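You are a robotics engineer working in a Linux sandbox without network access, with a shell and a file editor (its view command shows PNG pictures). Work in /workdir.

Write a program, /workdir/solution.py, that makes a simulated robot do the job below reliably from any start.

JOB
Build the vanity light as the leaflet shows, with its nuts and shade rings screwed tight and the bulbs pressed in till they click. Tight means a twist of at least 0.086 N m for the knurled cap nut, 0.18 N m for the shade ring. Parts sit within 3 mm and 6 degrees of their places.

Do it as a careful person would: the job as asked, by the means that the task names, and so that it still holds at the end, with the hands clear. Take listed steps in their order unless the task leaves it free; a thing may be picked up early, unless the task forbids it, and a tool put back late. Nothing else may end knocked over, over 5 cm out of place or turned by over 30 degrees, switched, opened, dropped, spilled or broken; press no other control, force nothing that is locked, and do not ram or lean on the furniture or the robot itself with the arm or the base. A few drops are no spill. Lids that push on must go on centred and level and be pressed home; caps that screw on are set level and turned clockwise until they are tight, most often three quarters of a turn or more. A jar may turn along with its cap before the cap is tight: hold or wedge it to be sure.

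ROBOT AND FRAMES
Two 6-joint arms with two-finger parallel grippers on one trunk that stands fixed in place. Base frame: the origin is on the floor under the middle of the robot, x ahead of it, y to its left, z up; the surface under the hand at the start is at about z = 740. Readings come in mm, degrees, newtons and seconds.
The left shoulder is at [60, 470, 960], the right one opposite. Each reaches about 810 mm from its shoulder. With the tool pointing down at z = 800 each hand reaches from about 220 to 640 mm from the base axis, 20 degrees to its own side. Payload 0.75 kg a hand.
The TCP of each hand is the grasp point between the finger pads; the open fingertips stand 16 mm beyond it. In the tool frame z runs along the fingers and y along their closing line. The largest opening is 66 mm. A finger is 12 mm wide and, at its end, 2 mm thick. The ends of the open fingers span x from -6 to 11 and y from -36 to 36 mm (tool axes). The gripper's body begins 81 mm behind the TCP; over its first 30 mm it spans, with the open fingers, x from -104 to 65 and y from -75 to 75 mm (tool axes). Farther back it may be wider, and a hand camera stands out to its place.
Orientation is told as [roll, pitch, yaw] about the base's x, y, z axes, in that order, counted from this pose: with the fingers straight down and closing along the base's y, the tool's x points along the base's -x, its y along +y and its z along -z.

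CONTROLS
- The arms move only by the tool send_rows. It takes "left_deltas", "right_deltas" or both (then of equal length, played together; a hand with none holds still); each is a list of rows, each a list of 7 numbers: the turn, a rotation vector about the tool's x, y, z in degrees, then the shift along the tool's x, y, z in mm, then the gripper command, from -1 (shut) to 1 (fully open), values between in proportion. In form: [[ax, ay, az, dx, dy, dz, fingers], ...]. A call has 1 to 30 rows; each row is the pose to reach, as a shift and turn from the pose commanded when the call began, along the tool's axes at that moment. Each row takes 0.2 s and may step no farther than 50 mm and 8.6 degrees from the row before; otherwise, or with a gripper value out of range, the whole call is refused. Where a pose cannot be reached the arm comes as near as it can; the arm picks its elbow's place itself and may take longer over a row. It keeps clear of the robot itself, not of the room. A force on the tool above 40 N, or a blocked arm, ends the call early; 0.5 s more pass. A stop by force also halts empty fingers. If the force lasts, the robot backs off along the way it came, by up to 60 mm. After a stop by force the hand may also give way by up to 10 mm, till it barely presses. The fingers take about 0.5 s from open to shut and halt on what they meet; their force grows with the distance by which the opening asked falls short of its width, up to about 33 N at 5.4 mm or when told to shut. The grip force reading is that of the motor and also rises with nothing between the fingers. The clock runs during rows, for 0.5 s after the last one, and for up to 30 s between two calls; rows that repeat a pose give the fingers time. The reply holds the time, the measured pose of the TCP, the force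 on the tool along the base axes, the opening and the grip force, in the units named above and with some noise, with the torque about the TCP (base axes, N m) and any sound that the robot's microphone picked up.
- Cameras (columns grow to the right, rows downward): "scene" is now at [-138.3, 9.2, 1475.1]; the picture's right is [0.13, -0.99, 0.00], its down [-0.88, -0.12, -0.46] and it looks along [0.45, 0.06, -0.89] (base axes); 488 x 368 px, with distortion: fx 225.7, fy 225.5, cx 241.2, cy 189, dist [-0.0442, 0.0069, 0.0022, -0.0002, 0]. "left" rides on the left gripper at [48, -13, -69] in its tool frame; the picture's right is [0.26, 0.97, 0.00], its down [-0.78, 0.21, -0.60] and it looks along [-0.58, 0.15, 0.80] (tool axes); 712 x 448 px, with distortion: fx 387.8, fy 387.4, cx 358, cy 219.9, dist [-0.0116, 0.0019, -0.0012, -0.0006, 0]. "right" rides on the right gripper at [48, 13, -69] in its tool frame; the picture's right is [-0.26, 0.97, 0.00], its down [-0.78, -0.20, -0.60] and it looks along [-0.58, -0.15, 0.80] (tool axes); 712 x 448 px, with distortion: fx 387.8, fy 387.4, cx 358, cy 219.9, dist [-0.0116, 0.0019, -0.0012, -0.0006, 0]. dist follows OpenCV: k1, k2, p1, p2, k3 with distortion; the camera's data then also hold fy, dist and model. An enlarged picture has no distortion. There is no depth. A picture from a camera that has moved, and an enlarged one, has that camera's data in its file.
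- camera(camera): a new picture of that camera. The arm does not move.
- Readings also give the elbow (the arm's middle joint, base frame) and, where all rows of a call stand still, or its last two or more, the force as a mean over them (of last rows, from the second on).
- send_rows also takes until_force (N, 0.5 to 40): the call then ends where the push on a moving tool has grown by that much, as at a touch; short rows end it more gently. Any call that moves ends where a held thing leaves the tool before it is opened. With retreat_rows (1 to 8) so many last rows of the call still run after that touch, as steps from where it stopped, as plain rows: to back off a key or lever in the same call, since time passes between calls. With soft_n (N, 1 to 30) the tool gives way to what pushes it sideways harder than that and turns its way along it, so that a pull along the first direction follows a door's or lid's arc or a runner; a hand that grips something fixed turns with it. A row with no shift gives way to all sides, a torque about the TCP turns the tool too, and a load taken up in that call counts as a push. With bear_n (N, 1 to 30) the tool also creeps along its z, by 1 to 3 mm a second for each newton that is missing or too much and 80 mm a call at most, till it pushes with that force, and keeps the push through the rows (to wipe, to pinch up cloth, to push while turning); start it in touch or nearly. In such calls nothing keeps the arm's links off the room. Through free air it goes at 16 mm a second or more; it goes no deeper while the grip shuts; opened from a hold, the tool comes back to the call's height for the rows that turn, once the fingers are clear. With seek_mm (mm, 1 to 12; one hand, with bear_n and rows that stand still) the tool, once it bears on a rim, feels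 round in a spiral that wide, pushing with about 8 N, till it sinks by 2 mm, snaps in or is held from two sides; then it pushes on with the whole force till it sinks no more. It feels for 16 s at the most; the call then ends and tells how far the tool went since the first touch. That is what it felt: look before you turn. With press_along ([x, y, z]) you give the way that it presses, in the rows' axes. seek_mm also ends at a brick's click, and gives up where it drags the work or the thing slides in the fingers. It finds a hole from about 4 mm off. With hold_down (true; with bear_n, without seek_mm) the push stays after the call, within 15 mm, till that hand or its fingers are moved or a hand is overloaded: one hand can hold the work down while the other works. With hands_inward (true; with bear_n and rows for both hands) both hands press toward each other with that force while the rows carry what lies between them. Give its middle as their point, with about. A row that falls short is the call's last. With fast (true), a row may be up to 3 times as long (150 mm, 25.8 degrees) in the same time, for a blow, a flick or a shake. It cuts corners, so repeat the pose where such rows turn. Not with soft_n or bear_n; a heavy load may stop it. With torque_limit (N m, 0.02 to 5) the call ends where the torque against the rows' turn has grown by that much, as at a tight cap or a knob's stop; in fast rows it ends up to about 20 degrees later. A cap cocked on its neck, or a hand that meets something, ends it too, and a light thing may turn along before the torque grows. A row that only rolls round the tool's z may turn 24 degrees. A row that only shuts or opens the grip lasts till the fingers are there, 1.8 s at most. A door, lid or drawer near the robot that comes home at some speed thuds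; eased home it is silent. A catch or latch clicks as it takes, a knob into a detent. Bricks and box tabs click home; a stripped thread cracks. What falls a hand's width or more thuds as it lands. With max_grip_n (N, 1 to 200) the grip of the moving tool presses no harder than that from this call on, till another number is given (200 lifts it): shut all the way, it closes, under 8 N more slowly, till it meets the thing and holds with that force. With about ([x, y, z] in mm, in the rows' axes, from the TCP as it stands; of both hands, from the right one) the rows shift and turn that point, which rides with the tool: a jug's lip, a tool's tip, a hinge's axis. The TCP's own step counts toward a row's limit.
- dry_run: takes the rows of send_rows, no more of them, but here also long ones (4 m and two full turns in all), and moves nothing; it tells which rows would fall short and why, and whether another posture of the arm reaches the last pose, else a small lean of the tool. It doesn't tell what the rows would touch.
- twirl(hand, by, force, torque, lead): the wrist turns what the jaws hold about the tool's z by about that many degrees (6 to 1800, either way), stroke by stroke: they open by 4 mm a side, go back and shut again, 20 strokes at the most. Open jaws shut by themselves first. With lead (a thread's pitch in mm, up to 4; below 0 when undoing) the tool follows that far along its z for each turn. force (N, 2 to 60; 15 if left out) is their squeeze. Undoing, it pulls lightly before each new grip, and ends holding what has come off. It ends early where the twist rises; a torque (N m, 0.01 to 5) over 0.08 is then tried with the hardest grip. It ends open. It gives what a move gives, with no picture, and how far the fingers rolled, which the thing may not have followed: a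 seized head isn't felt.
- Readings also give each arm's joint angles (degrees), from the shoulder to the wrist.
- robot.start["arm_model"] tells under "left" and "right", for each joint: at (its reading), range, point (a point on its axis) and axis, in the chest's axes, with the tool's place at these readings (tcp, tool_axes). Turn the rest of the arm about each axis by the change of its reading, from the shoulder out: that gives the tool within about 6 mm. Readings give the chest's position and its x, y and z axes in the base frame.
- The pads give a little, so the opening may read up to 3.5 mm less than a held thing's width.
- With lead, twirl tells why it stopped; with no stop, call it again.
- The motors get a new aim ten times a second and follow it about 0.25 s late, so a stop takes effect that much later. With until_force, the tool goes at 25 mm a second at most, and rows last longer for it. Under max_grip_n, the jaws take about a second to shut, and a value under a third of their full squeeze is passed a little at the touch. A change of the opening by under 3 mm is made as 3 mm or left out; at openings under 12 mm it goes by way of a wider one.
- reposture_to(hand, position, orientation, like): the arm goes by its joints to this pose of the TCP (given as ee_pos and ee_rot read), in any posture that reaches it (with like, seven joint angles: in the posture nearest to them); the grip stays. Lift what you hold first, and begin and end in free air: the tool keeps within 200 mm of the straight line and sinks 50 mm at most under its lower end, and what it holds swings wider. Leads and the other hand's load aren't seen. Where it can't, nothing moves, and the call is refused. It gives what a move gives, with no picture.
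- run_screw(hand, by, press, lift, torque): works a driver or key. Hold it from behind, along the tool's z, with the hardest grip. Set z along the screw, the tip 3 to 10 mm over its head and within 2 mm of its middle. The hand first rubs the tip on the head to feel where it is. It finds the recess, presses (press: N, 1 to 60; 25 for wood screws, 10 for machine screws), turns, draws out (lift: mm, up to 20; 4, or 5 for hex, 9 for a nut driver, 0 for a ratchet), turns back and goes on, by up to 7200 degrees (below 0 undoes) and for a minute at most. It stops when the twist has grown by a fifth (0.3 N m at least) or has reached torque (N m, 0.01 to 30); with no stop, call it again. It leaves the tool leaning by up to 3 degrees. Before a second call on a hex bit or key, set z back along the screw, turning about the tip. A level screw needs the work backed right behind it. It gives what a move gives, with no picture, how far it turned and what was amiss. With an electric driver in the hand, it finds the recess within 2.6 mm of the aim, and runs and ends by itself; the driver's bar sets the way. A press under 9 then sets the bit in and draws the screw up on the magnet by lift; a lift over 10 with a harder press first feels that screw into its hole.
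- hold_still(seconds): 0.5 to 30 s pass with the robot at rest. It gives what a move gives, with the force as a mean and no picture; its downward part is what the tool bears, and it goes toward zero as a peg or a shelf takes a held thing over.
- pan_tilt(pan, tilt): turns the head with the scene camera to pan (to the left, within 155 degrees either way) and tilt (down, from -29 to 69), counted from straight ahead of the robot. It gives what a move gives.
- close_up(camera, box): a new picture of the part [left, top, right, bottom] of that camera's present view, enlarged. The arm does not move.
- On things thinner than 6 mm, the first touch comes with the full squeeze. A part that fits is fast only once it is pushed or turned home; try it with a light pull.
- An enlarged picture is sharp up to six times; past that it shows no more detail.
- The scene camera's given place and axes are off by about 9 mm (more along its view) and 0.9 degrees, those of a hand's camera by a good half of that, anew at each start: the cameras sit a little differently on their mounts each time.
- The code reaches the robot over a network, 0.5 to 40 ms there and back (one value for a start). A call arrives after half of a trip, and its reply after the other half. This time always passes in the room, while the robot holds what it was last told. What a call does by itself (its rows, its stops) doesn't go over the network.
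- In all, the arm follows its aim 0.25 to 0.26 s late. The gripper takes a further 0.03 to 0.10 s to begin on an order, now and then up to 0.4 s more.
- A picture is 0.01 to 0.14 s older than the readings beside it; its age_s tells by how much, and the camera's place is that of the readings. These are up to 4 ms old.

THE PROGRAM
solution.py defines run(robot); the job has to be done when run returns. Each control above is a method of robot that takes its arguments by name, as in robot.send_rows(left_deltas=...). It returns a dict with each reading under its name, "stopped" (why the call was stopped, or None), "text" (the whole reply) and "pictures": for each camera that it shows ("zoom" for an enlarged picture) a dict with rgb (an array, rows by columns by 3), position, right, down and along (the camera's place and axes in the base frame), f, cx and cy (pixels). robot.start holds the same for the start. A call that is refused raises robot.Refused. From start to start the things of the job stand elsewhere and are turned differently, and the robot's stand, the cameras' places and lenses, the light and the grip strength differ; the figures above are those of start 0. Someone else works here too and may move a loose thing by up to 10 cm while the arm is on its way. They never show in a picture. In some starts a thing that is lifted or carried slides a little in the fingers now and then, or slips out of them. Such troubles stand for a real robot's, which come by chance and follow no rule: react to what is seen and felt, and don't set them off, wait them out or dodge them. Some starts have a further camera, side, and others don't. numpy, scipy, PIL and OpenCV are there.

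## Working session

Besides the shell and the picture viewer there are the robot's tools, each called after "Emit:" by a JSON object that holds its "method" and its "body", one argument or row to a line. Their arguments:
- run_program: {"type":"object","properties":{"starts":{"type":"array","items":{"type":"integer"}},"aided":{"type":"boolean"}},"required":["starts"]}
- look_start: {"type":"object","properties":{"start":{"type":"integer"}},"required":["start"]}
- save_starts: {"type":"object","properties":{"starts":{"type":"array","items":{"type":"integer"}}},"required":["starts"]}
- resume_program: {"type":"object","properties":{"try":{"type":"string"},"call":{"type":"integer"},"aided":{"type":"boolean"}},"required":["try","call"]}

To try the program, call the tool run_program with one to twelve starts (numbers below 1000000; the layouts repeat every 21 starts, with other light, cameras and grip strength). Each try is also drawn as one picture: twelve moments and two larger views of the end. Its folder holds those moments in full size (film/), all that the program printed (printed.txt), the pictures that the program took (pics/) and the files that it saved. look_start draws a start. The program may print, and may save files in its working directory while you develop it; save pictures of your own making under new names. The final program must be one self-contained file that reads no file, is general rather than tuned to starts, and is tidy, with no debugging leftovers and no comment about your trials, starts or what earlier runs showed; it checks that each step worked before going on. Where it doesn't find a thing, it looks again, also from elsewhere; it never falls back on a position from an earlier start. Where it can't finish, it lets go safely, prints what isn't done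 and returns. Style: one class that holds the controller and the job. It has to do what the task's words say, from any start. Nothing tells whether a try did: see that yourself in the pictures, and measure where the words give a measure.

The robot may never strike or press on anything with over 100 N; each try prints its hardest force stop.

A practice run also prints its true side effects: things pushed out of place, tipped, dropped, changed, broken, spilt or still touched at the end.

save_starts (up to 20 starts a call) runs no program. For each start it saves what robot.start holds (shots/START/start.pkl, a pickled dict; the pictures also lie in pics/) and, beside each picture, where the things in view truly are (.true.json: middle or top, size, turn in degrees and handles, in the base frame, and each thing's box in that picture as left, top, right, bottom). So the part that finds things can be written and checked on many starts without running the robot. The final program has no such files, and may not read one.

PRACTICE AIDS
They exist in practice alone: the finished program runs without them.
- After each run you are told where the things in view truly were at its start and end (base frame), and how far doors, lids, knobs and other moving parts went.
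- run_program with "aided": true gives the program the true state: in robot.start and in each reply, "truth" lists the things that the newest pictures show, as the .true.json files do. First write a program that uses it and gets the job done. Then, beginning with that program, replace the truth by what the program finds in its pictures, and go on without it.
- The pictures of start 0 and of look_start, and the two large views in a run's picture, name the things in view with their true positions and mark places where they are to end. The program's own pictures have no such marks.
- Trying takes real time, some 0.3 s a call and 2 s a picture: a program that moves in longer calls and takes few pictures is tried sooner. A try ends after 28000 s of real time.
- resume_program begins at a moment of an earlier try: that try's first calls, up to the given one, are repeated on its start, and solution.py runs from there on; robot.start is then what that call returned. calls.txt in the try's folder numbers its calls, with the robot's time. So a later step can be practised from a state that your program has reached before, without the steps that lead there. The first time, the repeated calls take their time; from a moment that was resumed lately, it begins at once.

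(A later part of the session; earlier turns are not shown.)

```bash
cd /workdir && cat src/look.py src/survey.py
```

```text
    # ------------------------------------------------------------ looking

    def snap(self, arm, box=None):
        """A picture from the hand, or an enlarged part of it."""
        if box is None:
            view = view_of(self.robot.camera(camera=arm.name)["pictures"][arm.name])
        else:
            view = view_of(self.robot.close_up(camera=arm.name, box=[float(v) for v in box])["pictures"]["zoom"])
        view.arm, view.q, view.gap, view.enlarged = arm, arm.q, arm.gap, box is not None
        return self.placed(view)

    def placed(self, view):
        """Gives a view its camera's pose and what blocks it, by the present calibration."""
        view.tool = self.tool(view.arm, view.q)
        view.T = view.tool @ view.arm.mount
        view.screens = [(solid, view.tool) for solid in finger_screens(view.gap)]
        return view

    def find_mount(self, arm, views):
        """Finds how the camera sits on the hand from where the fingers show."""
        rgb = np.median([view.rgb for view in views], 0).astype(np.uint8)
        still = [Record(**{**vars(view), "T": pose(), "screens": []}) for view in views]
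        blend = Record(**{**vars(still[0]), "image": smoothed(rgb)})
        solids = [(solid, inverse(camera_mount(arm.side))) for solid in fingers(views[0].gap)]
        starts = [(score, pose(np.r_[shift * (100 + depth) / blend.f, depth])) for depth in range(-16, 17, 4)
                  for score, shift in scored_shifts(blend, edges_of(blend, [(s, shifted(T, UP * depth)) for s, T in solids]), 90, 2)]
        fits = [fit_body([blend], solids, T, spread_of(6, 0.6), reaches=(14, 8, 4, 2), prior=pose())
                for _, T in sorted(starts, key=lambda start: -start[0])[:8]]
        fit = fit_body(still, solids, max(fits, key=lambda f: f.score).T, spread_of(5, 0.5), reaches=(4, 2, 2), prior=pose())
        arm.mount = camera_mount(arm.side) @ inverse(fit.T)
        return fit.score

    def pose_of(self, part):
        """Where a part is: on the fixture, in a hand or by itself."""
        arm = next((arm for arm in self.arms if arm.held and arm.held.part is part), None)
        return self.tool(arm) @ arm.held.T if arm else self.fixture @ part.T if part.slot else part.T

    def landmarks(self):
        """The solids that show the fixture's place, in its frame; how far each can be trusted, since some parts
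        sit with play; and the parts that only hide them."""
        marks, trust, screens = list(FIXTURE), [1.0] * len(FIXTURE), []
        for part in self.parts:
            if part.slot and part.slot.done and part.kind not in ("bar", "cup"):
                marks.append((SHAPES[part.kind], part.T))
                trust.append(1.0 if part.kind in THREADS else 0.12)
            else:
                screens.append((SHAPES[part.kind], self.pose_of(part)))
        return marks, np.array(trust), screens

    def fit_fixture(self, view, guesses, spread, radius):
        """The best fit of the fixture within radius pixels of any guessed pose, or None if it is out of sight."""
        marks, trust, screens = self.landmarks()
        starts = []
        for T in guesses:
            edges = edges_of(view, [(shape, T @ P) for shape, P in marks], screens + view.screens, 7)
            if len(edges.X) >= 25:
                middle, share = edges.X.mean(0), min(1, len(edges.X) / 200) ** 0.3
                starts += [(score * share, shifted(T, on_level(view, project(view, middle) + shift, middle[2]) - middle), T)
                           for score, shift in (scored_shifts(view, edges, radius, 2) if radius > 16 else [(1, 0)])]
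        fits = [fit_body([view], marks, start, spread, screens, (12, 8, 4, 2), T, trust)
                for _, start, T in sorted(starts, key=lambda start: -start[0])[:4]]
        return max(fits, key=lambda fit: fit.score * min(1, fit.count / 200) ** 0.3, default=None)

    def sight_fixture(self, view, least=25, score=0.38):
        """Fits the fixture near where it is expected, and learns from that. Tells whether it was there,
        or None if too little of it is in sight."""
        J, scatter = self.sighting_model(view)
        spread = 3 * (J @ self.doubt @ J.T + scatter)
        edges = edges_of(view, [(shape, self.fixture @ T) for shape, T in FIXTURE], view.screens, 10)
        rows = normal_rows(view, edges, self.fixture[:3, 3])
        radius = min(2 * math.sqrt(((rows @ spread) * rows).sum(1).max(initial=0)), 70)
        yaws = (0, -0.05, 0.05) if spread[5, 5] > 0.04 ** 2 else (0,)
        fit = self.fit_fixture(view, [moved(self.fixture, [0, 0, 0, 0, 0, yaw]) for yaw in yaws], spread, radius)
        if fit is None or fit.count < least:
            self.note('    fixture hidden')  #dbg
            return None
        if fit.score < score:
            self.note('    fixture not seen %.2f n%d' % (fit.score, fit.count))  #dbg
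            return False
        self.calibrate(view, fit)
        return True

    def fit_part(self, view, kind, guesses, spread, slack, screens=(), tries=3):
        """The best fit of a part to a view, from the likeliest of the guessed poses and their shifts by up to slack mm."""
        shape, starts, screens, power = SHAPES[kind], [], list(screens), 0.3 if kind == "nut" else 0.15
        for T in guesses:
            middle = carry(T, shape.middle)
            edges, scale = edges_of(view, [(shape, T)], screens + view.screens), carry(inverse(view.T), middle)[2] / view.f[0]
            for score, shift in scored_shifts(view, edges, slack / scale, 2) if len(edges.X) > 10 else []:
                starts.append((score * len(edges.X) ** power, pose(middle + view.T[:3, :2] @ shift * scale, T), pose(middle, T)))
        fits = [fit_body([view], [(shape, pose(-shape.middle))], start, spread, screens, (8, 5, 3, 2), prior)
                for _, start, prior in sorted(starts, key=lambda start: -start[0])[:tries]]
        fit = max(fits, key=lambda fit: fit.score * fit.count ** power, default=Record(T=guesses[0] @ pose(shape.middle), score=0.0, count=0))
        fit.T = fit.T @ pose(-shape.middle)
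        return self.judged(fit, view, kind, screens)

    @staticmethod
    def judged(fit, view, kind, screens):
        """Gives a fit its worth, which also counts its colour and how much of the part shows."""
        shape = SHAPES[kind]
        fit.kind, fit.view, fit.place = kind, view, carry(fit.T, shape.middle)
        step = 5 * max(np.linalg.norm(fit.place - view.T[:3, 3]) - 0.5 * min(shape.size, 100), 40) / view.f[0]
        fit.share = fit.count / len(outline(shape, carry(inverse(fit.T), view.T[:3, 3]), step)[0])
        colour, (low, high) = colour_of(view, shape, fit.T, screens + view.screens), np.transpose([*COLOURS[kind], (-0.9, 9)])
        odd = np.linalg.norm(colour - np.clip(colour, low, high))
        near = np.linalg.norm(fit.place - view.T[:3, 3]) < 220
        shown = min(1, fit.share / (0.45 if kind == "bar" else 0.65) * (1 + 0.3 * near))
        fit.worth = fit.score * shown ** 0.6 / (1 + (odd / (0.9 if near else 0.3)) ** 2)
        return fit

    def sight_load(self, view):
        """Measures how the part lies in the fingers. If that is not nearly as it was thought, the way has to be planned anew."""
        held = view.arm.held
        kind, was, by_side = held.part.kind, held.T, held.part.kind in ("gasket", "shade")
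        axes = np.kron(np.eye(2), view.tool[:3, :3])
        spread = axes @ spread_of([2.5, 1.0 + 3 * by_side, 2.5], [2.5 + 2.5 * by_side, 5, 2.5]) @ axes.T
        rolls, fits = np.arange(-2, 3) * 0.12 if by_side else (0,), []
        for swings, slack in ((0, 6), (2, 6), (7, 14)):
            guesses = [view.tool @ pose([3, 0, 12], turn([a, 0.15 * b, 0])) @ pose([-3, 0, -12]) @ was
                       for a in rolls for b in range(-swings, swings + 1)]
            fits.append(self.fit_part(view, kind, guesses, spread, slack, tries=5))
            if swings and fits[-1].score > 0.55:
                break
        fit = max(fits, key=lambda fit: fit.score - 0.004 * degrees_between(fit.T[:3, 2], (view.tool @ was)[:3, 2]))
        self.note('    load %.2f n%d' % (fit.score, fit.count), difference(inverse(view.tool) @ fit.T, held.T) * D6, 'at', (inverse(view.tool) @ fit.T)[:3, 3], 'gap', view.gap)  #dbg
        if fit.score > 0.35:
            held.T = inverse(view.tool) @ fit.T
        if fit.score <= 0.35 or degrees_between(was[:3, 2], held.T[:3, 2]) > 10:
            held.misses += 1
            raise Hitch(f"the {kind} lies otherwise in the fingers")

    def sight_post(self, view, slot):
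        """The best fit of a slot's part to its post, and its height there. A gasket may hang on the socket's edge."""
        spec = KINDS[slot.kind]
        guesses = [pose([0, slot.y, z]) for z in np.arange(spec.seat, spec.entry + 1, 5)]
        if slot.kind == "gasket":
            guesses += [pose([0, slot.y, 72.5], turn(0.44 * R[:, 0])) for R in spins(2, np.arange(8) * math.pi / 4)]
        fit = self.fit_part(view, slot.kind, [self.fixture @ T for T in guesses], spread_of([1.5, 1.5, 4], [4, 4, 1]), 3,
                            self.in_the_way(self.standing(slot.part)))
        fit.height = fit.T[2, 3] - MAT
        self.note('    seat %.2f %.2f n%d' % (fit.worth, fit.score, fit.count), (inverse(self.fixture) @ fit.T)[:3, 3] - [0, slot.y, 0], 'tilt %.1f' % degrees_between(fit.T[:3, 2], UP), 'want', spec.seat)  #dbg
        return fit

    # ------------------------------------------------------------ finding the things

    def find_fixture(self, views):
        """Finds the fixture with no knowledge of its place, and calibrates the arms that see it."""
        guesses = [pose([x, y, MAT], spins(2, yaw)) for x in (430, 510) for y in range(-100, 501, 75) for yaw in (-0.06, 0, 0.06)]
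        fits = [(self.fit_fixture(view, guesses, spread_of(25, 4), 45), view) for view in views]
        fits = sorted(((fit, view) for fit, view in fits if fit), key=lambda pair: -pair[0].score * min(1, pair[0].count / 300) ** 0.5)
        if not fits or fits[0][0].score < 0.5 or fits[0][0].count < 150:
            raise Hitch("the fixture was not found")
        fit, view = fits[0]
        self.fixture = self.mat = pose([*fit.T[:2, 3], MAT], spins(2, rotvec(fit.T)[2]))
        self.calibrate(view, fit)
        for _, view in fits[1:]:
            self.sight_fixture(self.placed(view), least=100)

    def past_mat(self, place):
        """How far a place lies beyond the mat's nearest edge (below zero on the mat), and the way out there."""
        x, y, _ = carry(inverse(self.mat), place)
        (x0, x1), (y0, y1) = MAT_SIDES
        beyond = [x - x1, y - y1, x0 - x, y0 - y]
        return max(beyond), self.mat[:3, :3] @ spins(2, np.argmax(beyond) * math.pi / 2)[:, 0]

    def past_peg(self, place):
        """The level way to a place from the nearest of the gaskets' pegs."""
        return min(((place - carry(self.mat, T[:3, 3])) * [1, 1, 0] for shape, T in ON_MAT if shape is PEG), key=np.linalg.norm)

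    def rests(self, kind, place, slack):
        """The ways in which a part may rest with its middle (a bulb's globe) within slack of a place."""
        beyond, out = self.past_mat(place)
        foot, shape = np.r_[place[:2], MAT if beyond < 0 else TABLE], SHAPES[kind]
        if kind == "bar":
            return [pose(foot, self.mat[:3, :3] @ spins(2, yaw)) for yaw in np.radians([0, -5, 5, -10, 10])]
        if kind == "bulb":
            return [lying(kind, foot, heading) for heading in np.arange(24) * math.pi / 12]
        poses, radius = [pose(foot)], shape.P[1, 0]
        aside = self.past_peg(place)
        if kind == "gasket" and np.linalg.norm(aside) < 40 + slack:
            leaning = [pose(foot + UP * z, turn(np.cross(UP, unit(aside)) * tilt)) for z, tilt in ((9.5, 0.4), (4.5, 0.2))]
            return leaning + (poses if np.linalg.norm(aside) > 12 + slack else [pose(foot + UP * 8)])
        if kind == "nut":
            return poses + [lying(kind, foot, heading) for heading in np.arange(8) * math.pi / 4]
        if -6 - slack < beyond < radius + 6 + slack:
            tilt = math.atan2(MAT - TABLE, radius + np.clip(beyond, 0.2 * radius, 0.8 * radius))
            R = turn(np.cross(UP, out) * tilt)
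            poses.append(pose([*(place - R @ shape.middle)[:2], TABLE + radius * math.sin(tilt)], R))
        return poses

    def in_the_way(self, parts):
        """The solids of the fixture, of the stands and of these parts."""
        return ([(shape, self.fixture @ T) for shape, T in FIXTURE] + [(shape, self.mat @ T) for shape, T in ON_MAT if shape is STAND]
                + [(SHAPES[part.kind], self.pose_of(part)) for part in parts])

    def open_ground(self, view, screens):
        """A copy of a view whose edge maps hold only what shows on the open table, and a mask of that."""
        maps = view_maps(view)
        uv = np.stack(np.meshgrid(*(np.arange(0, n, 4.0) for n in view.size)), -1)
        X = on_level(view, uv, MAT + 4).reshape(-1, 3)
        own = carry(inverse(self.mat), X)
        free = inside(own, TABLE_SIDES) & ~inside(own, LEAFLET_SIDES) & (carry(inverse(view.T), X)[:, 2] > 0)
        for shape, T in screens + view.screens:
            free[free] = ~hides(shape, carry(inverse(T), X[free]), carry(inverse(T), view.T[:3, 3]))
        free = cv2.erode(cv2.resize(free.reshape(uv.shape[:2]).astype(np.uint8), maps.shape[:0:-1]), np.ones((3, 3), np.uint8)) > 0
        return Record(**{**vars(view), "maps": np.where(free, maps, np.float32(0.25)), "free": free})

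    def glimpses(self, view, kind):
        """Where a view of the open ground may show a part of this kind: pairs of score and place."""
        shape, found, r = BALL if kind == "bulb" else SHAPES[kind], [], 44
        busy = cv2.boxFilter((view.maps.max(0) > 0.6).astype(np.float32), -1, (r + 8, r + 8), normalize=False)
        for v in range(r, view.size[1], 2 * r - 6):
            for u in range(r, view.size[0], 2 * r - 6):
                place = on_level(view, [u, v], MAT + 10)
                if busy[v // 2, u // 2] < 12 or not inside(carry(inverse(self.mat), place), TABLE_SIDES, 60):
                    continue
                poses = self.rests(kind, place, 1.4 * r * np.linalg.norm(place - view.T[:3, 3]) / view.f[0])
                for T in poses[:1] if kind in ("nut", "bulb") else poses:
                    middle = carry(T, shape.middle)
                    edges = edges_of(view, [(shape, T)])
                    if len(edges.X) > (120 if kind == "bar" else 12):
                        found += [(score, on_level(view, project(view, middle) + shift, middle[2]))
                                  for score, shift in scored_shifts(view, edges, r, 2) if score > 0.45]
        return found

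    def sightings(self, grounds, kind, screens):
        """The likeliest parts of a kind in views of the open ground, each judged by all views that show it."""
        glimpses = sorted(((score, place, view) for view in grounds for score, place in self.glimpses(view, kind)), key=lambda g: -g[0])
        tried, fits = [], []
        for _, place, view in glimpses:
            if len(tried) < 26 and sum(np.linalg.norm((place - other)[:2]) < 16 for other in tried) < 2:
                tried.append(place)
                fits.append(self.fit_part(view, kind, self.rests(kind, place, 10), self.spread_at_rest(kind, place), 8, screens))
        best = []
        for fit in sorted(fits, key=lambda fit: -fit.worth):
            if fit.worth > 0.45 and all(np.linalg.norm(fit.place - other.place) > 16 for other in best):
                best.append(fit)
        for fit in best:
            spread, alike = self.spread_at_rest(kind, fit.place), [fit]
            for view in grounds:
                if view is not fit.view and len(edges_of(view, [(SHAPES[kind], fit.T)], screens + view.screens).X) > 0.3 * fit.count:
                    alike.append(self.fit_part(view, kind, [fit.T], spread, 15, screens, tries=2))
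            mean = np.average([other.score for other in alike], weights=[other.share ** 2 + 1e-6 for other in alike])
            vars(fit).update(vars(max(alike, key=lambda other: other.worth)))
            fit.worth *= (mean / fit.score) ** (1.5 if kind == "bar" else 0.5)
        return best

    def missing(self, kind):
        return len(KINDS[kind].posts) - sum(part.kind == kind for part in self.parts)

    def take_stock(self, views, least):
        """Finds missing parts in views of the table, the larger ones first, if their worth is at least that."""
        for kinds in (("bar", "shade"), ("cup", "gasket", "ring"), ("bulb",), ("nut",)):
            screens, kinds = self.in_the_way(self.standing()), [kind for kind in kinds if self.missing(kind)]
            grounds = [self.open_ground(view, screens) for view in views if kinds and view.enlarged == (kinds == ["nut"])]
            fits = [fit for kind in kinds for fit in self.sightings(grounds, kind, screens) if inside(carry(inverse(self.mat), fit.place), TABLE_SIDES)]
            for fit in fits:
                fit.worth *= 0.8 ** sum(kind == fit.kind and np.linalg.norm(place - fit.place) < 20 for kind, place in self.phantoms)
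            for fit in sorted(fits, key=lambda fit: -fit.worth):
                apart = all(np.linalg.norm((carry(part.T, SHAPES[part.kind].middle) - fit.place)[:2])
                            > 0.6 * (min(SHAPES[part.kind].size, 40) + min(SHAPES[fit.kind].size, 40)) for part in self.parts if not part.slot)
                if apart and fit.worth > (0.5 if self.missing(fit.kind) else 0.62): self.note('  stock', fit.kind, fit.place.round(), '%.2f %.2f' % (fit.worth, fit.score), 'tilt %.0f' % degrees_between(fit.T[:3, 2], UP), '' if self.missing(fit.kind) else 'SPARE')  #dbg
                if self.missing(fit.kind) and fit.worth > least and apart:
                    self.parts.append(Record(kind=fit.kind, T=fit.T, slot=None, failed=[]))

    def forget(self, part):
        """Strikes off a part that is not where it was thought to be."""
        self.last_seen[part.kind] = self.pose_of(part)[:3, 3]
        self.parts = [other for other in self.parts if other is not part]
        if part.slot:
            part.slot.part, part.slot.done = None, False

    def viewpoint(self, arm, place, twist=0.0):
        """A pose from which the hand's camera has a place and what is round it in view."""
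        out = (place - arm.shoulder) * [1, 1, 0]
        position = arm.shoulder + unit(out) * np.clip(np.linalg.norm(out) - 100, 220, 490) + UP * 40
        return pose(position, spins(2, math.atan2(out[1], out[0]) + twist) @ DOWN)

    def nearest_arm(self, place):
        return min(self.arms, key=lambda arm: np.linalg.norm(place - arm.shoulder))

    def survey(self):
        """Both hands sweep the table with their cameras, to find the cameras' mounts, the fixture and the parts."""
        views, (x, z) = [], next(self.survey_lines)
        for ys in ((700, -340), (450, -200), (200, -80)):
            stops = [(arm, pose([x, y, z], spins(2, math.radians(-15 * arm.side)) @ DOWN)) for arm, y in zip(self.arms, ys)]
            if all(arm.sure for arm in self.arms):
                self.follow(*[(arm, self.straight(arm, T)) for arm, T in stops])
            for arm, T in stops:
                if not arm.sure:
                    self.jump(arm, T)
            views += [self.snap(arm, box) for arm in self.arms for box in (None,) + TILES]
        whole = [view for view in views if not view.enlarged]
        for arm in self.arms:
            score = self.find_mount(arm, [view for view in whole if view.arm is arm])
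            self.note('mount %.2f' % score)  #dbg
            if score < 0.45:
                raise Hitch("the fingers were not found in the hand's pictures")
        self.find_fixture([self.placed(view) for view in whole])
        for arm in self.arms:
            if not arm.error.any():
                self.look_at_fixture(arm)
        self.take_stock([self.placed(view) for view in views], 0.55)

    def look_at_fixture(self, arm):
        """Looks for the fixture from above, where it is expected and then all round, from one viewpoint after another."""
        points = [self.viewpoint(arm, carry(self.fixture, [0, y, 0]), twist) for y in (-140, 0, 140) for twist in (0, -0.6, 0.6)]
        for T in sorted(points, key=lambda T: self.blur(arm, T, self.fixture[:3, 3]))[:4]:
            self.fly(arm, T, None if arm.held else OPENING)
            view = self.snap(arm)
            if self.sight_fixture(view, least=80, score=0.5):
                return
            guesses = [moved(self.fixture, [x, y, 0, 0, 0, yaw]) for x in (-70, 0, 70) for y in (-70, 0, 70) for yaw in np.arange(-3, 4) * 0.07]
            fit = self.fit_fixture(view, guesses, spread_of([25, 25, 5], [2, 2, 4]), 60)
            if fit and fit.score > 0.5 and fit.count > 120:
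                return self.calibrate(view, fit)
        raise Hitch("the fixture was not found")

    def search(self, kind, near=None):
        """Looks for a missing part from one viewpoint after another, first near where it was last seen."""
        views, count = [], self.missing(kind)
        places = carry(self.mat, box_points((-110, 170), (-600, 600), (0, 0), 280))
        stops = [(place, 0) for place in sorted(places, key=lambda place: np.linalg.norm(place - (self.mat[:3, 3] if near is None else near)))]
        for place, twist in ([] if near is None else [(near, 0), (near, 0.7), (near, -0.7)]) + stops:
            arm = self.nearest_arm(place)
            self.note('SEARCH', kind, place, twist)  #dbg
            self.fly(arm, self.viewpoint(arm, place, twist), OPENING)
            fresh = [self.snap(arm, box) for box in (None,) + TILES * (kind == "nut")]
            self.sight_fixture(fresh[0], least=100)
            views += fresh
            self.take_stock([self.placed(view) for view in fresh], 0.66)
            for slot in self.slots:
                if slot.kind == kind and not slot.part and self.missing(kind) == count and self.is_due(kind):
                    if max(self.sight_post(view, slot).worth for view in fresh) > 0.66:
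                        self.parts.append(Record(kind=kind, T=None, slot=None, failed=[]))
                        self.mount(self.parts[-1], slot)
            if self.missing(kind) < count:
                return
        self.take_stock(views, 0.52)
        if self.missing(kind) == count:
            raise Hitch(f"a {kind} was not found")

    def is_due(self, kind):
        return kind == next(slot.kind for slot in self.slots if not slot.done)

    def spread_at_rest(self, kind, place, shift=10.0):
        """How far a resting part's pose may be from a guess."""
        edge = -15 < self.past_mat(place)[0] < 40 and kind != "bar"
        tilt = 7 if edge or kind == "bulb" else 1.5
        return spread_of([shift, shift, 4 if edge else 2.5], [tilt, tilt, 4 if kind == "bar" else 15])
```

```bash
cd /workdir && cat src/plan.py
```

```text
    # ------------------------------------------------------------ planning

    def standing(self, without=None):
        """The parts that are in no hand."""
        return [part for part in self.parts if part is not without and not any(arm.held and arm.held.part is part for arm in self.arms)]

    def relief(self, parts):
        """Height maps of the table with these parts: one with room for the fingers, one with room for the hand."""
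        solids = self.in_the_way(parts) + [(shape, self.mat @ T) for shape, T in ON_MAT if shape is PEG]
        heights = np.full(MAP_SIZE, TABLE, np.float32)
        (front, back), width = LEAFLET_SIDES
        for (xs, ys), z in [(MAT_SIDES, MAT)] + [(((x, back), width), MAT + 1.8 * (x - front)) for x in range(front, back - 20, 8)]:
            corners = carry(self.mat, [(xs[i], ys[j], 0) for i, j in ((0, 0), (0, 1), (1, 1), (1, 0))])
            cv2.fillConvexPoly(heights, np.column_stack(cells(corners)[::-1]).astype(np.int32), z)
        (x0, y0), (x1, y1) = np.transpose(cells(np.transpose(TRUNK_SIDES)))
        heights[x0:x1, y0:y1] = TRUNK_TOP
        for shape, T in solids:
            if not hasattr(shape, "skin"):
                shape.skin = skin(shape, 3.5)
            X = carry(T, shape.skin)
            np.maximum.at(heights, cells(X), X[:, 2])
        tight, wide = (cv2.dilate(heights, cv2.getStructuringElement(cv2.MORPH_ELLIPSE, (n, n))) for n in (5, 13))
        return Record(tight=tight, wide=wide)

    def effort(self, arm, poses, opening, ground):
        """How awkward it is for the arm to take the tool through poses (an array: steps, choices, 4, 4).
        The first step is where the work is done."""
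        q, distance = self.joints(arm, poses)
        able = ((q > LIMITS[0]) & (q < LIMITS[1])).all((0, -1)) & (distance < REACH).all(0) & (np.ptp(q[..., 5], axis=0) < 1)
        q, distance, poses = q[0, able], distance[:, able], poses[:, able]
        touch = np.maximum(overlap(ground.tight, poses, finger_points(opening)), 0).max(0, initial=0)
        knock = np.maximum(overlap(ground.wide, poses, BODY) + 8, 0).max(0, initial=0)
        lean = np.degrees(np.arccos(np.clip(-poses[0, :, 2, 2], -1, 1)))
        cost = np.full(able.shape, np.inf)
        cost[able] = (np.maximum(distance[0] - 530, 0) ** 2 / 400 + np.maximum(distance.max(0) - 575, 0) / 6 + (lean / 28) ** 2
                      + np.maximum(0.6 - q[:, 4], 0) * 10 + 0.7 * abs(q[:, 3]) + 0.25 * abs(q[:, 5]) + np.maximum(abs(q[:, 5]) - 2.6, 0) * 10
                      + np.where(touch < 14, touch, 4 * touch) + 0.7 * knock + np.maximum(knock - 10, 0) * 3)
        return cost

    def stances(self, arm, kind, P, grips, ground, rises=None):
        """For each grip, the cost of the best way to hold a part at P, and the part's pose spun for that way.
        The hand comes along its fingers; with rises, it also comes down from those heights."""
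        angles = np.radians(np.arange(0, 360, 180 if kind == "bar" else 10))
        spun = np.array([P @ pose(R=R) for R in spins(2, angles)])
        T = (spun[:, None] @ np.array([grip.T for grip in grips])).reshape(-1, 4, 4)
        steps = [T, backed(T, 25), backed(T, STAND_OFF)] + [pose(UP * rise) @ T for rise in rises or ()]
        cost = self.effort(arm, np.array(steps), grips[0].opening, ground).reshape(len(angles), -1)
        return cost.min(0), spun[cost.argmin(0)]

    def slot_options(self, arm, kind, grips, ground):
        spec, options = KINDS[kind], []
        tilt = pose(R=spins(1, math.radians(spec.tilt)))
        for slot in self.slots:
            if slot.kind == kind and slot.part is None:
                cost, poses = self.stances(arm, kind, self.fixture @ pose([0, slot.y, spec.rest]),
                                           [regrip(grip, tilt @ grip.T) for grip in grips], ground, [spec.entry - spec.rest + 25])
                options.append(Record(cost=1.3 * cost, poses=poses @ tilt, slot=slot))
        return options

    def resting_places(self, kind, arms, ground, lie=False):
        """Free places within reach of these arms, as poses of a part that stands or lies there."""
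        X, room = [], []
        for sides, level in [(MAT_SIDES, MAT)] + [(BESIDE_MAT, TABLE)] * (kind == "bulb"):
            X.append(carry(self.mat, box_points(*sides, (level - MAT,) * 2, 12)))
            room.append(cv2.distanceTransform((abs(ground.tight - level) < 2).astype(np.uint8), cv2.DIST_L2, 5)[cells(X[-1])] * CELL)
        X, room = np.concatenate(X), np.concatenate(room) - {"bulb": 45, "bar": 100}.get(kind, SHAPES[kind].size)
        if kind == "bulb":
            room = np.minimum(room, (carry(inverse(self.mat), X)[:, 0] - TABLE_SIDES[0][0] - 90) / 2)
        far = np.array([np.linalg.norm((X - arm.shoulder)[:, :2], axis=1) for arm in arms])
        cost = (np.maximum(abs(far - 400) - 90, 0) ** 2).sum(0) / 2000 + np.maximum(30 - room, 0) / 4 + 1e3 * (room < 6)
        places = []
        while len(places) < (2 if lie else 4) and cost.min() < 100:
            places.append(X[np.argmin(cost)])
            cost[np.linalg.norm(X - places[-1], axis=1) < 50] = np.inf
        if lie:
            return [lying(kind, place, heading) for place in places for heading in np.arange(8) * math.pi / 4]
        return [pose(place, self.mat) for place in places]

    def relay_options(self, arm, kind, grips, ground):
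        """Places where the arm can put a part down so that it, or the other arm, takes it from there to a slot."""
        options, own = [], KINDS[kind].grips
        lie = kind == "bulb" or min(lean_of(grip.T) for grip in grips) > 74
        tips = np.array([pose() if lie else tipped(kind, grip) for grip in grips])
        grips = [regrip(grip, tip @ grip.T) for tip, grip in zip(tips, grips)]
        for taker in self.arms:
            onward = np.min([option.cost for option in self.slot_options(taker, kind, own, ground)], 0) + [g.cost for g in own]
            useful = [grip for grip, cost in zip(own, onward) if cost < 40]
            for P in self.resting_places(kind, (arm, taker), ground, lie) if useful else ():
                then = (self.stances(taker, kind, P, useful, ground)[0] + onward[onward < 40]).min()
                if then < 60:
                    cost, poses = self.stances(arm, kind, P, grips, ground, [30])
                    options.append(Record(cost=cost + then + RELAY_COST, poses=poses @ tips, slot=None))
        return options

    def cheapest(self, arm, part, grips, before, early, beat=np.inf):
        """The best grip and goal, given what each grip has cost before: a slot, or else a place on the way.
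        A part that is taken early goes to a place that stays in reach when the shades are on."""
        ground = self.relief(self.standing(part) + (SHADES_ON if early else []))
        chosen = np.flatnonzero(before < before.min() + 20)
        grips, before = [grips[k] for k in chosen], before[chosen]
        options = [] if early or grips[0].squashes else self.slot_options(arm, part.kind, grips, ground)
        if before.min() + RELAY_COST + 2 < min([beat] + [(option.cost + before).min() for option in options]):
            options += self.relay_options(arm, part.kind, grips, ground)
        if not options:
            return Record(cost=np.inf)
        option = min(options, key=lambda option: (option.cost + before).min())
        k = np.argmin(option.cost + before)
        return Record(cost=option.cost[k] + before[k], grip=chosen[k], goal=option.poses[k], slot=option.slot)

    def grips_for(self, part):
        threaded = part.kind == "gasket" and (part.T[2, 3] > MAT + 25 or np.linalg.norm(self.past_peg(part.T[:3, 3])) < 46)
        return RIM_GRIPS if threaded else KINDS[part.kind].grips

    def grip_costs(self, arm, part, ground):
        grips = self.grips_for(part)
        cost, poses = self.stances(arm, part.kind, part.T, grips, ground)
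        return cost + [grip.cost + 3 * part.failed.count(k) + 2 * len(part.failed) for k, grip in enumerate(grips)], poses

    def plan_pick(self, parts, early):
        """Which of these parts to take next, with which arm and how."""
        choices, best = [], Record(cost=np.inf)
        for part in parts:
            ground = self.relief(self.standing(part))
            choices += [(arm, part, *self.grip_costs(arm, part, ground)) for arm in self.arms]
        for arm, part, cost, poses in sorted(choices, key=lambda choice: choice[2].min()):
            if cost.min() < best.cost:
                way = self.cheapest(arm, part, self.grips_for(part), cost, early, best.cost)
                if way.cost < best.cost:
                    best = Record(cost=way.cost, arm=arm, part=part, grip=way.grip, P=poses[way.grip], way=way)
        return best

    def shut_in(self):
        """The loose rings that would be much harder to take once the shades are on."""
        rings = []
        for ring in self.loose("ring"):
            others = [part for part in self.standing(ring) if part.kind != "shade"]
            now, later = (min(self.grip_costs(arm, ring, self.relief(parts))[0].min() for arm in self.arms)
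                          for parts in (self.standing(ring), others + SHADES_ON))
            if later > now + RELAY_COST:
                rings.append(ring)
        return rings

    def perched(self):
        """The bulbs whose globes lie so near the mat's edge that they may roll off it."""
        return [bulb for bulb in self.loose("bulb") if not bulb.failed and -28 < self.past_mat(carry(bulb.T, UP * GLOBE))[0] < 8]

    def loose(self, kind):
        return [part for part in self.parts if part.kind == kind and not part.slot]

    def blur(self, arm, T, point):
        """How far off a point of the fixture may be after a look from the tool pose T."""
        marks, trust, _ = self.landmarks()
        screens = [(SHAPES[part.kind], self.pose_of(part)) for part in self.standing() if not part.slot or part.kind in ("bar", "cup")]
        screens += [(solid, T) for solid in finger_screens(arm.gap)]
        if arm.held:
            screens.append((SHAPES[arm.held.part.kind], T @ arm.held.T))
        view = Record(**{**vars(arm.lens), "T": T @ arm.mount})
        edges = edges_of(view, [(shape, self.fixture @ P) for shape, P in marks], screens, 10)
        rows = normal_rows(view, edges, point)
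        doubt = np.linalg.inv(rows.T * trust[edges.owner] @ rows / 8 + np.linalg.inv(spread_of(2, 0.5)))
        return math.sqrt(doubt[0, 0] + doubt[1, 1])

    def lookout(self, arm, hover, slot):
        """A pose near the one over a post, from which the post's place can be told best."""
        post, ground = carry(self.fixture, [0, slot.y, KINDS[slot.kind].entry]), self.relief(self.standing())
        sideways = [np.zeros(3)] + [spins(2, k * math.pi / 4)[:, 0] * way for way in (45, 90) for k in range(8)]
        best = (np.inf, shifted(hover, UP * 30))
        for shift in [side + UP * rise for side in sideways for rise in (25, 55)]:
            way = np.array([shifted(hover, shift * [t, t, 1]) for t in (1, 0.5, 0)])
            cost = self.effort(arm, way[:, None], arm.gap, ground)[0] / 30 + np.linalg.norm(shift) / 250
            if cost < best[0] and overlap(ground.tight, way @ arm.held.T, skin(SHAPES[slot.kind], 12)).max() < -10:
                best = min(best, (cost + self.blur(arm, way[0], post), way[0]), key=lambda pair: pair[0])
        return best[1]

    def over_post(self, slot, height):
        """An arm, and a pose for it with the fingertips at that height of a post and the last joint's axis
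        through the post there, as upright as the reach allows."""
        point = carry(self.fixture, [0, slot.y, height])
        arm = self.nearest_arm(point)
        bearing = math.atan2(*(point - arm.shoulder)[1::-1])
        for lean in np.radians(np.arange(0, 25, 0.5)):
            T = pose(point, spins(2, bearing) @ spins(1, -lean) @ DOWN) @ pose([0, 0, -FINGERTIP]) @ moved(pose(), arm.error[12:])
            if self.joints(arm, T)[1] < 590:
                return arm, T
        raise Hitch("the fixture is out of reach")
```

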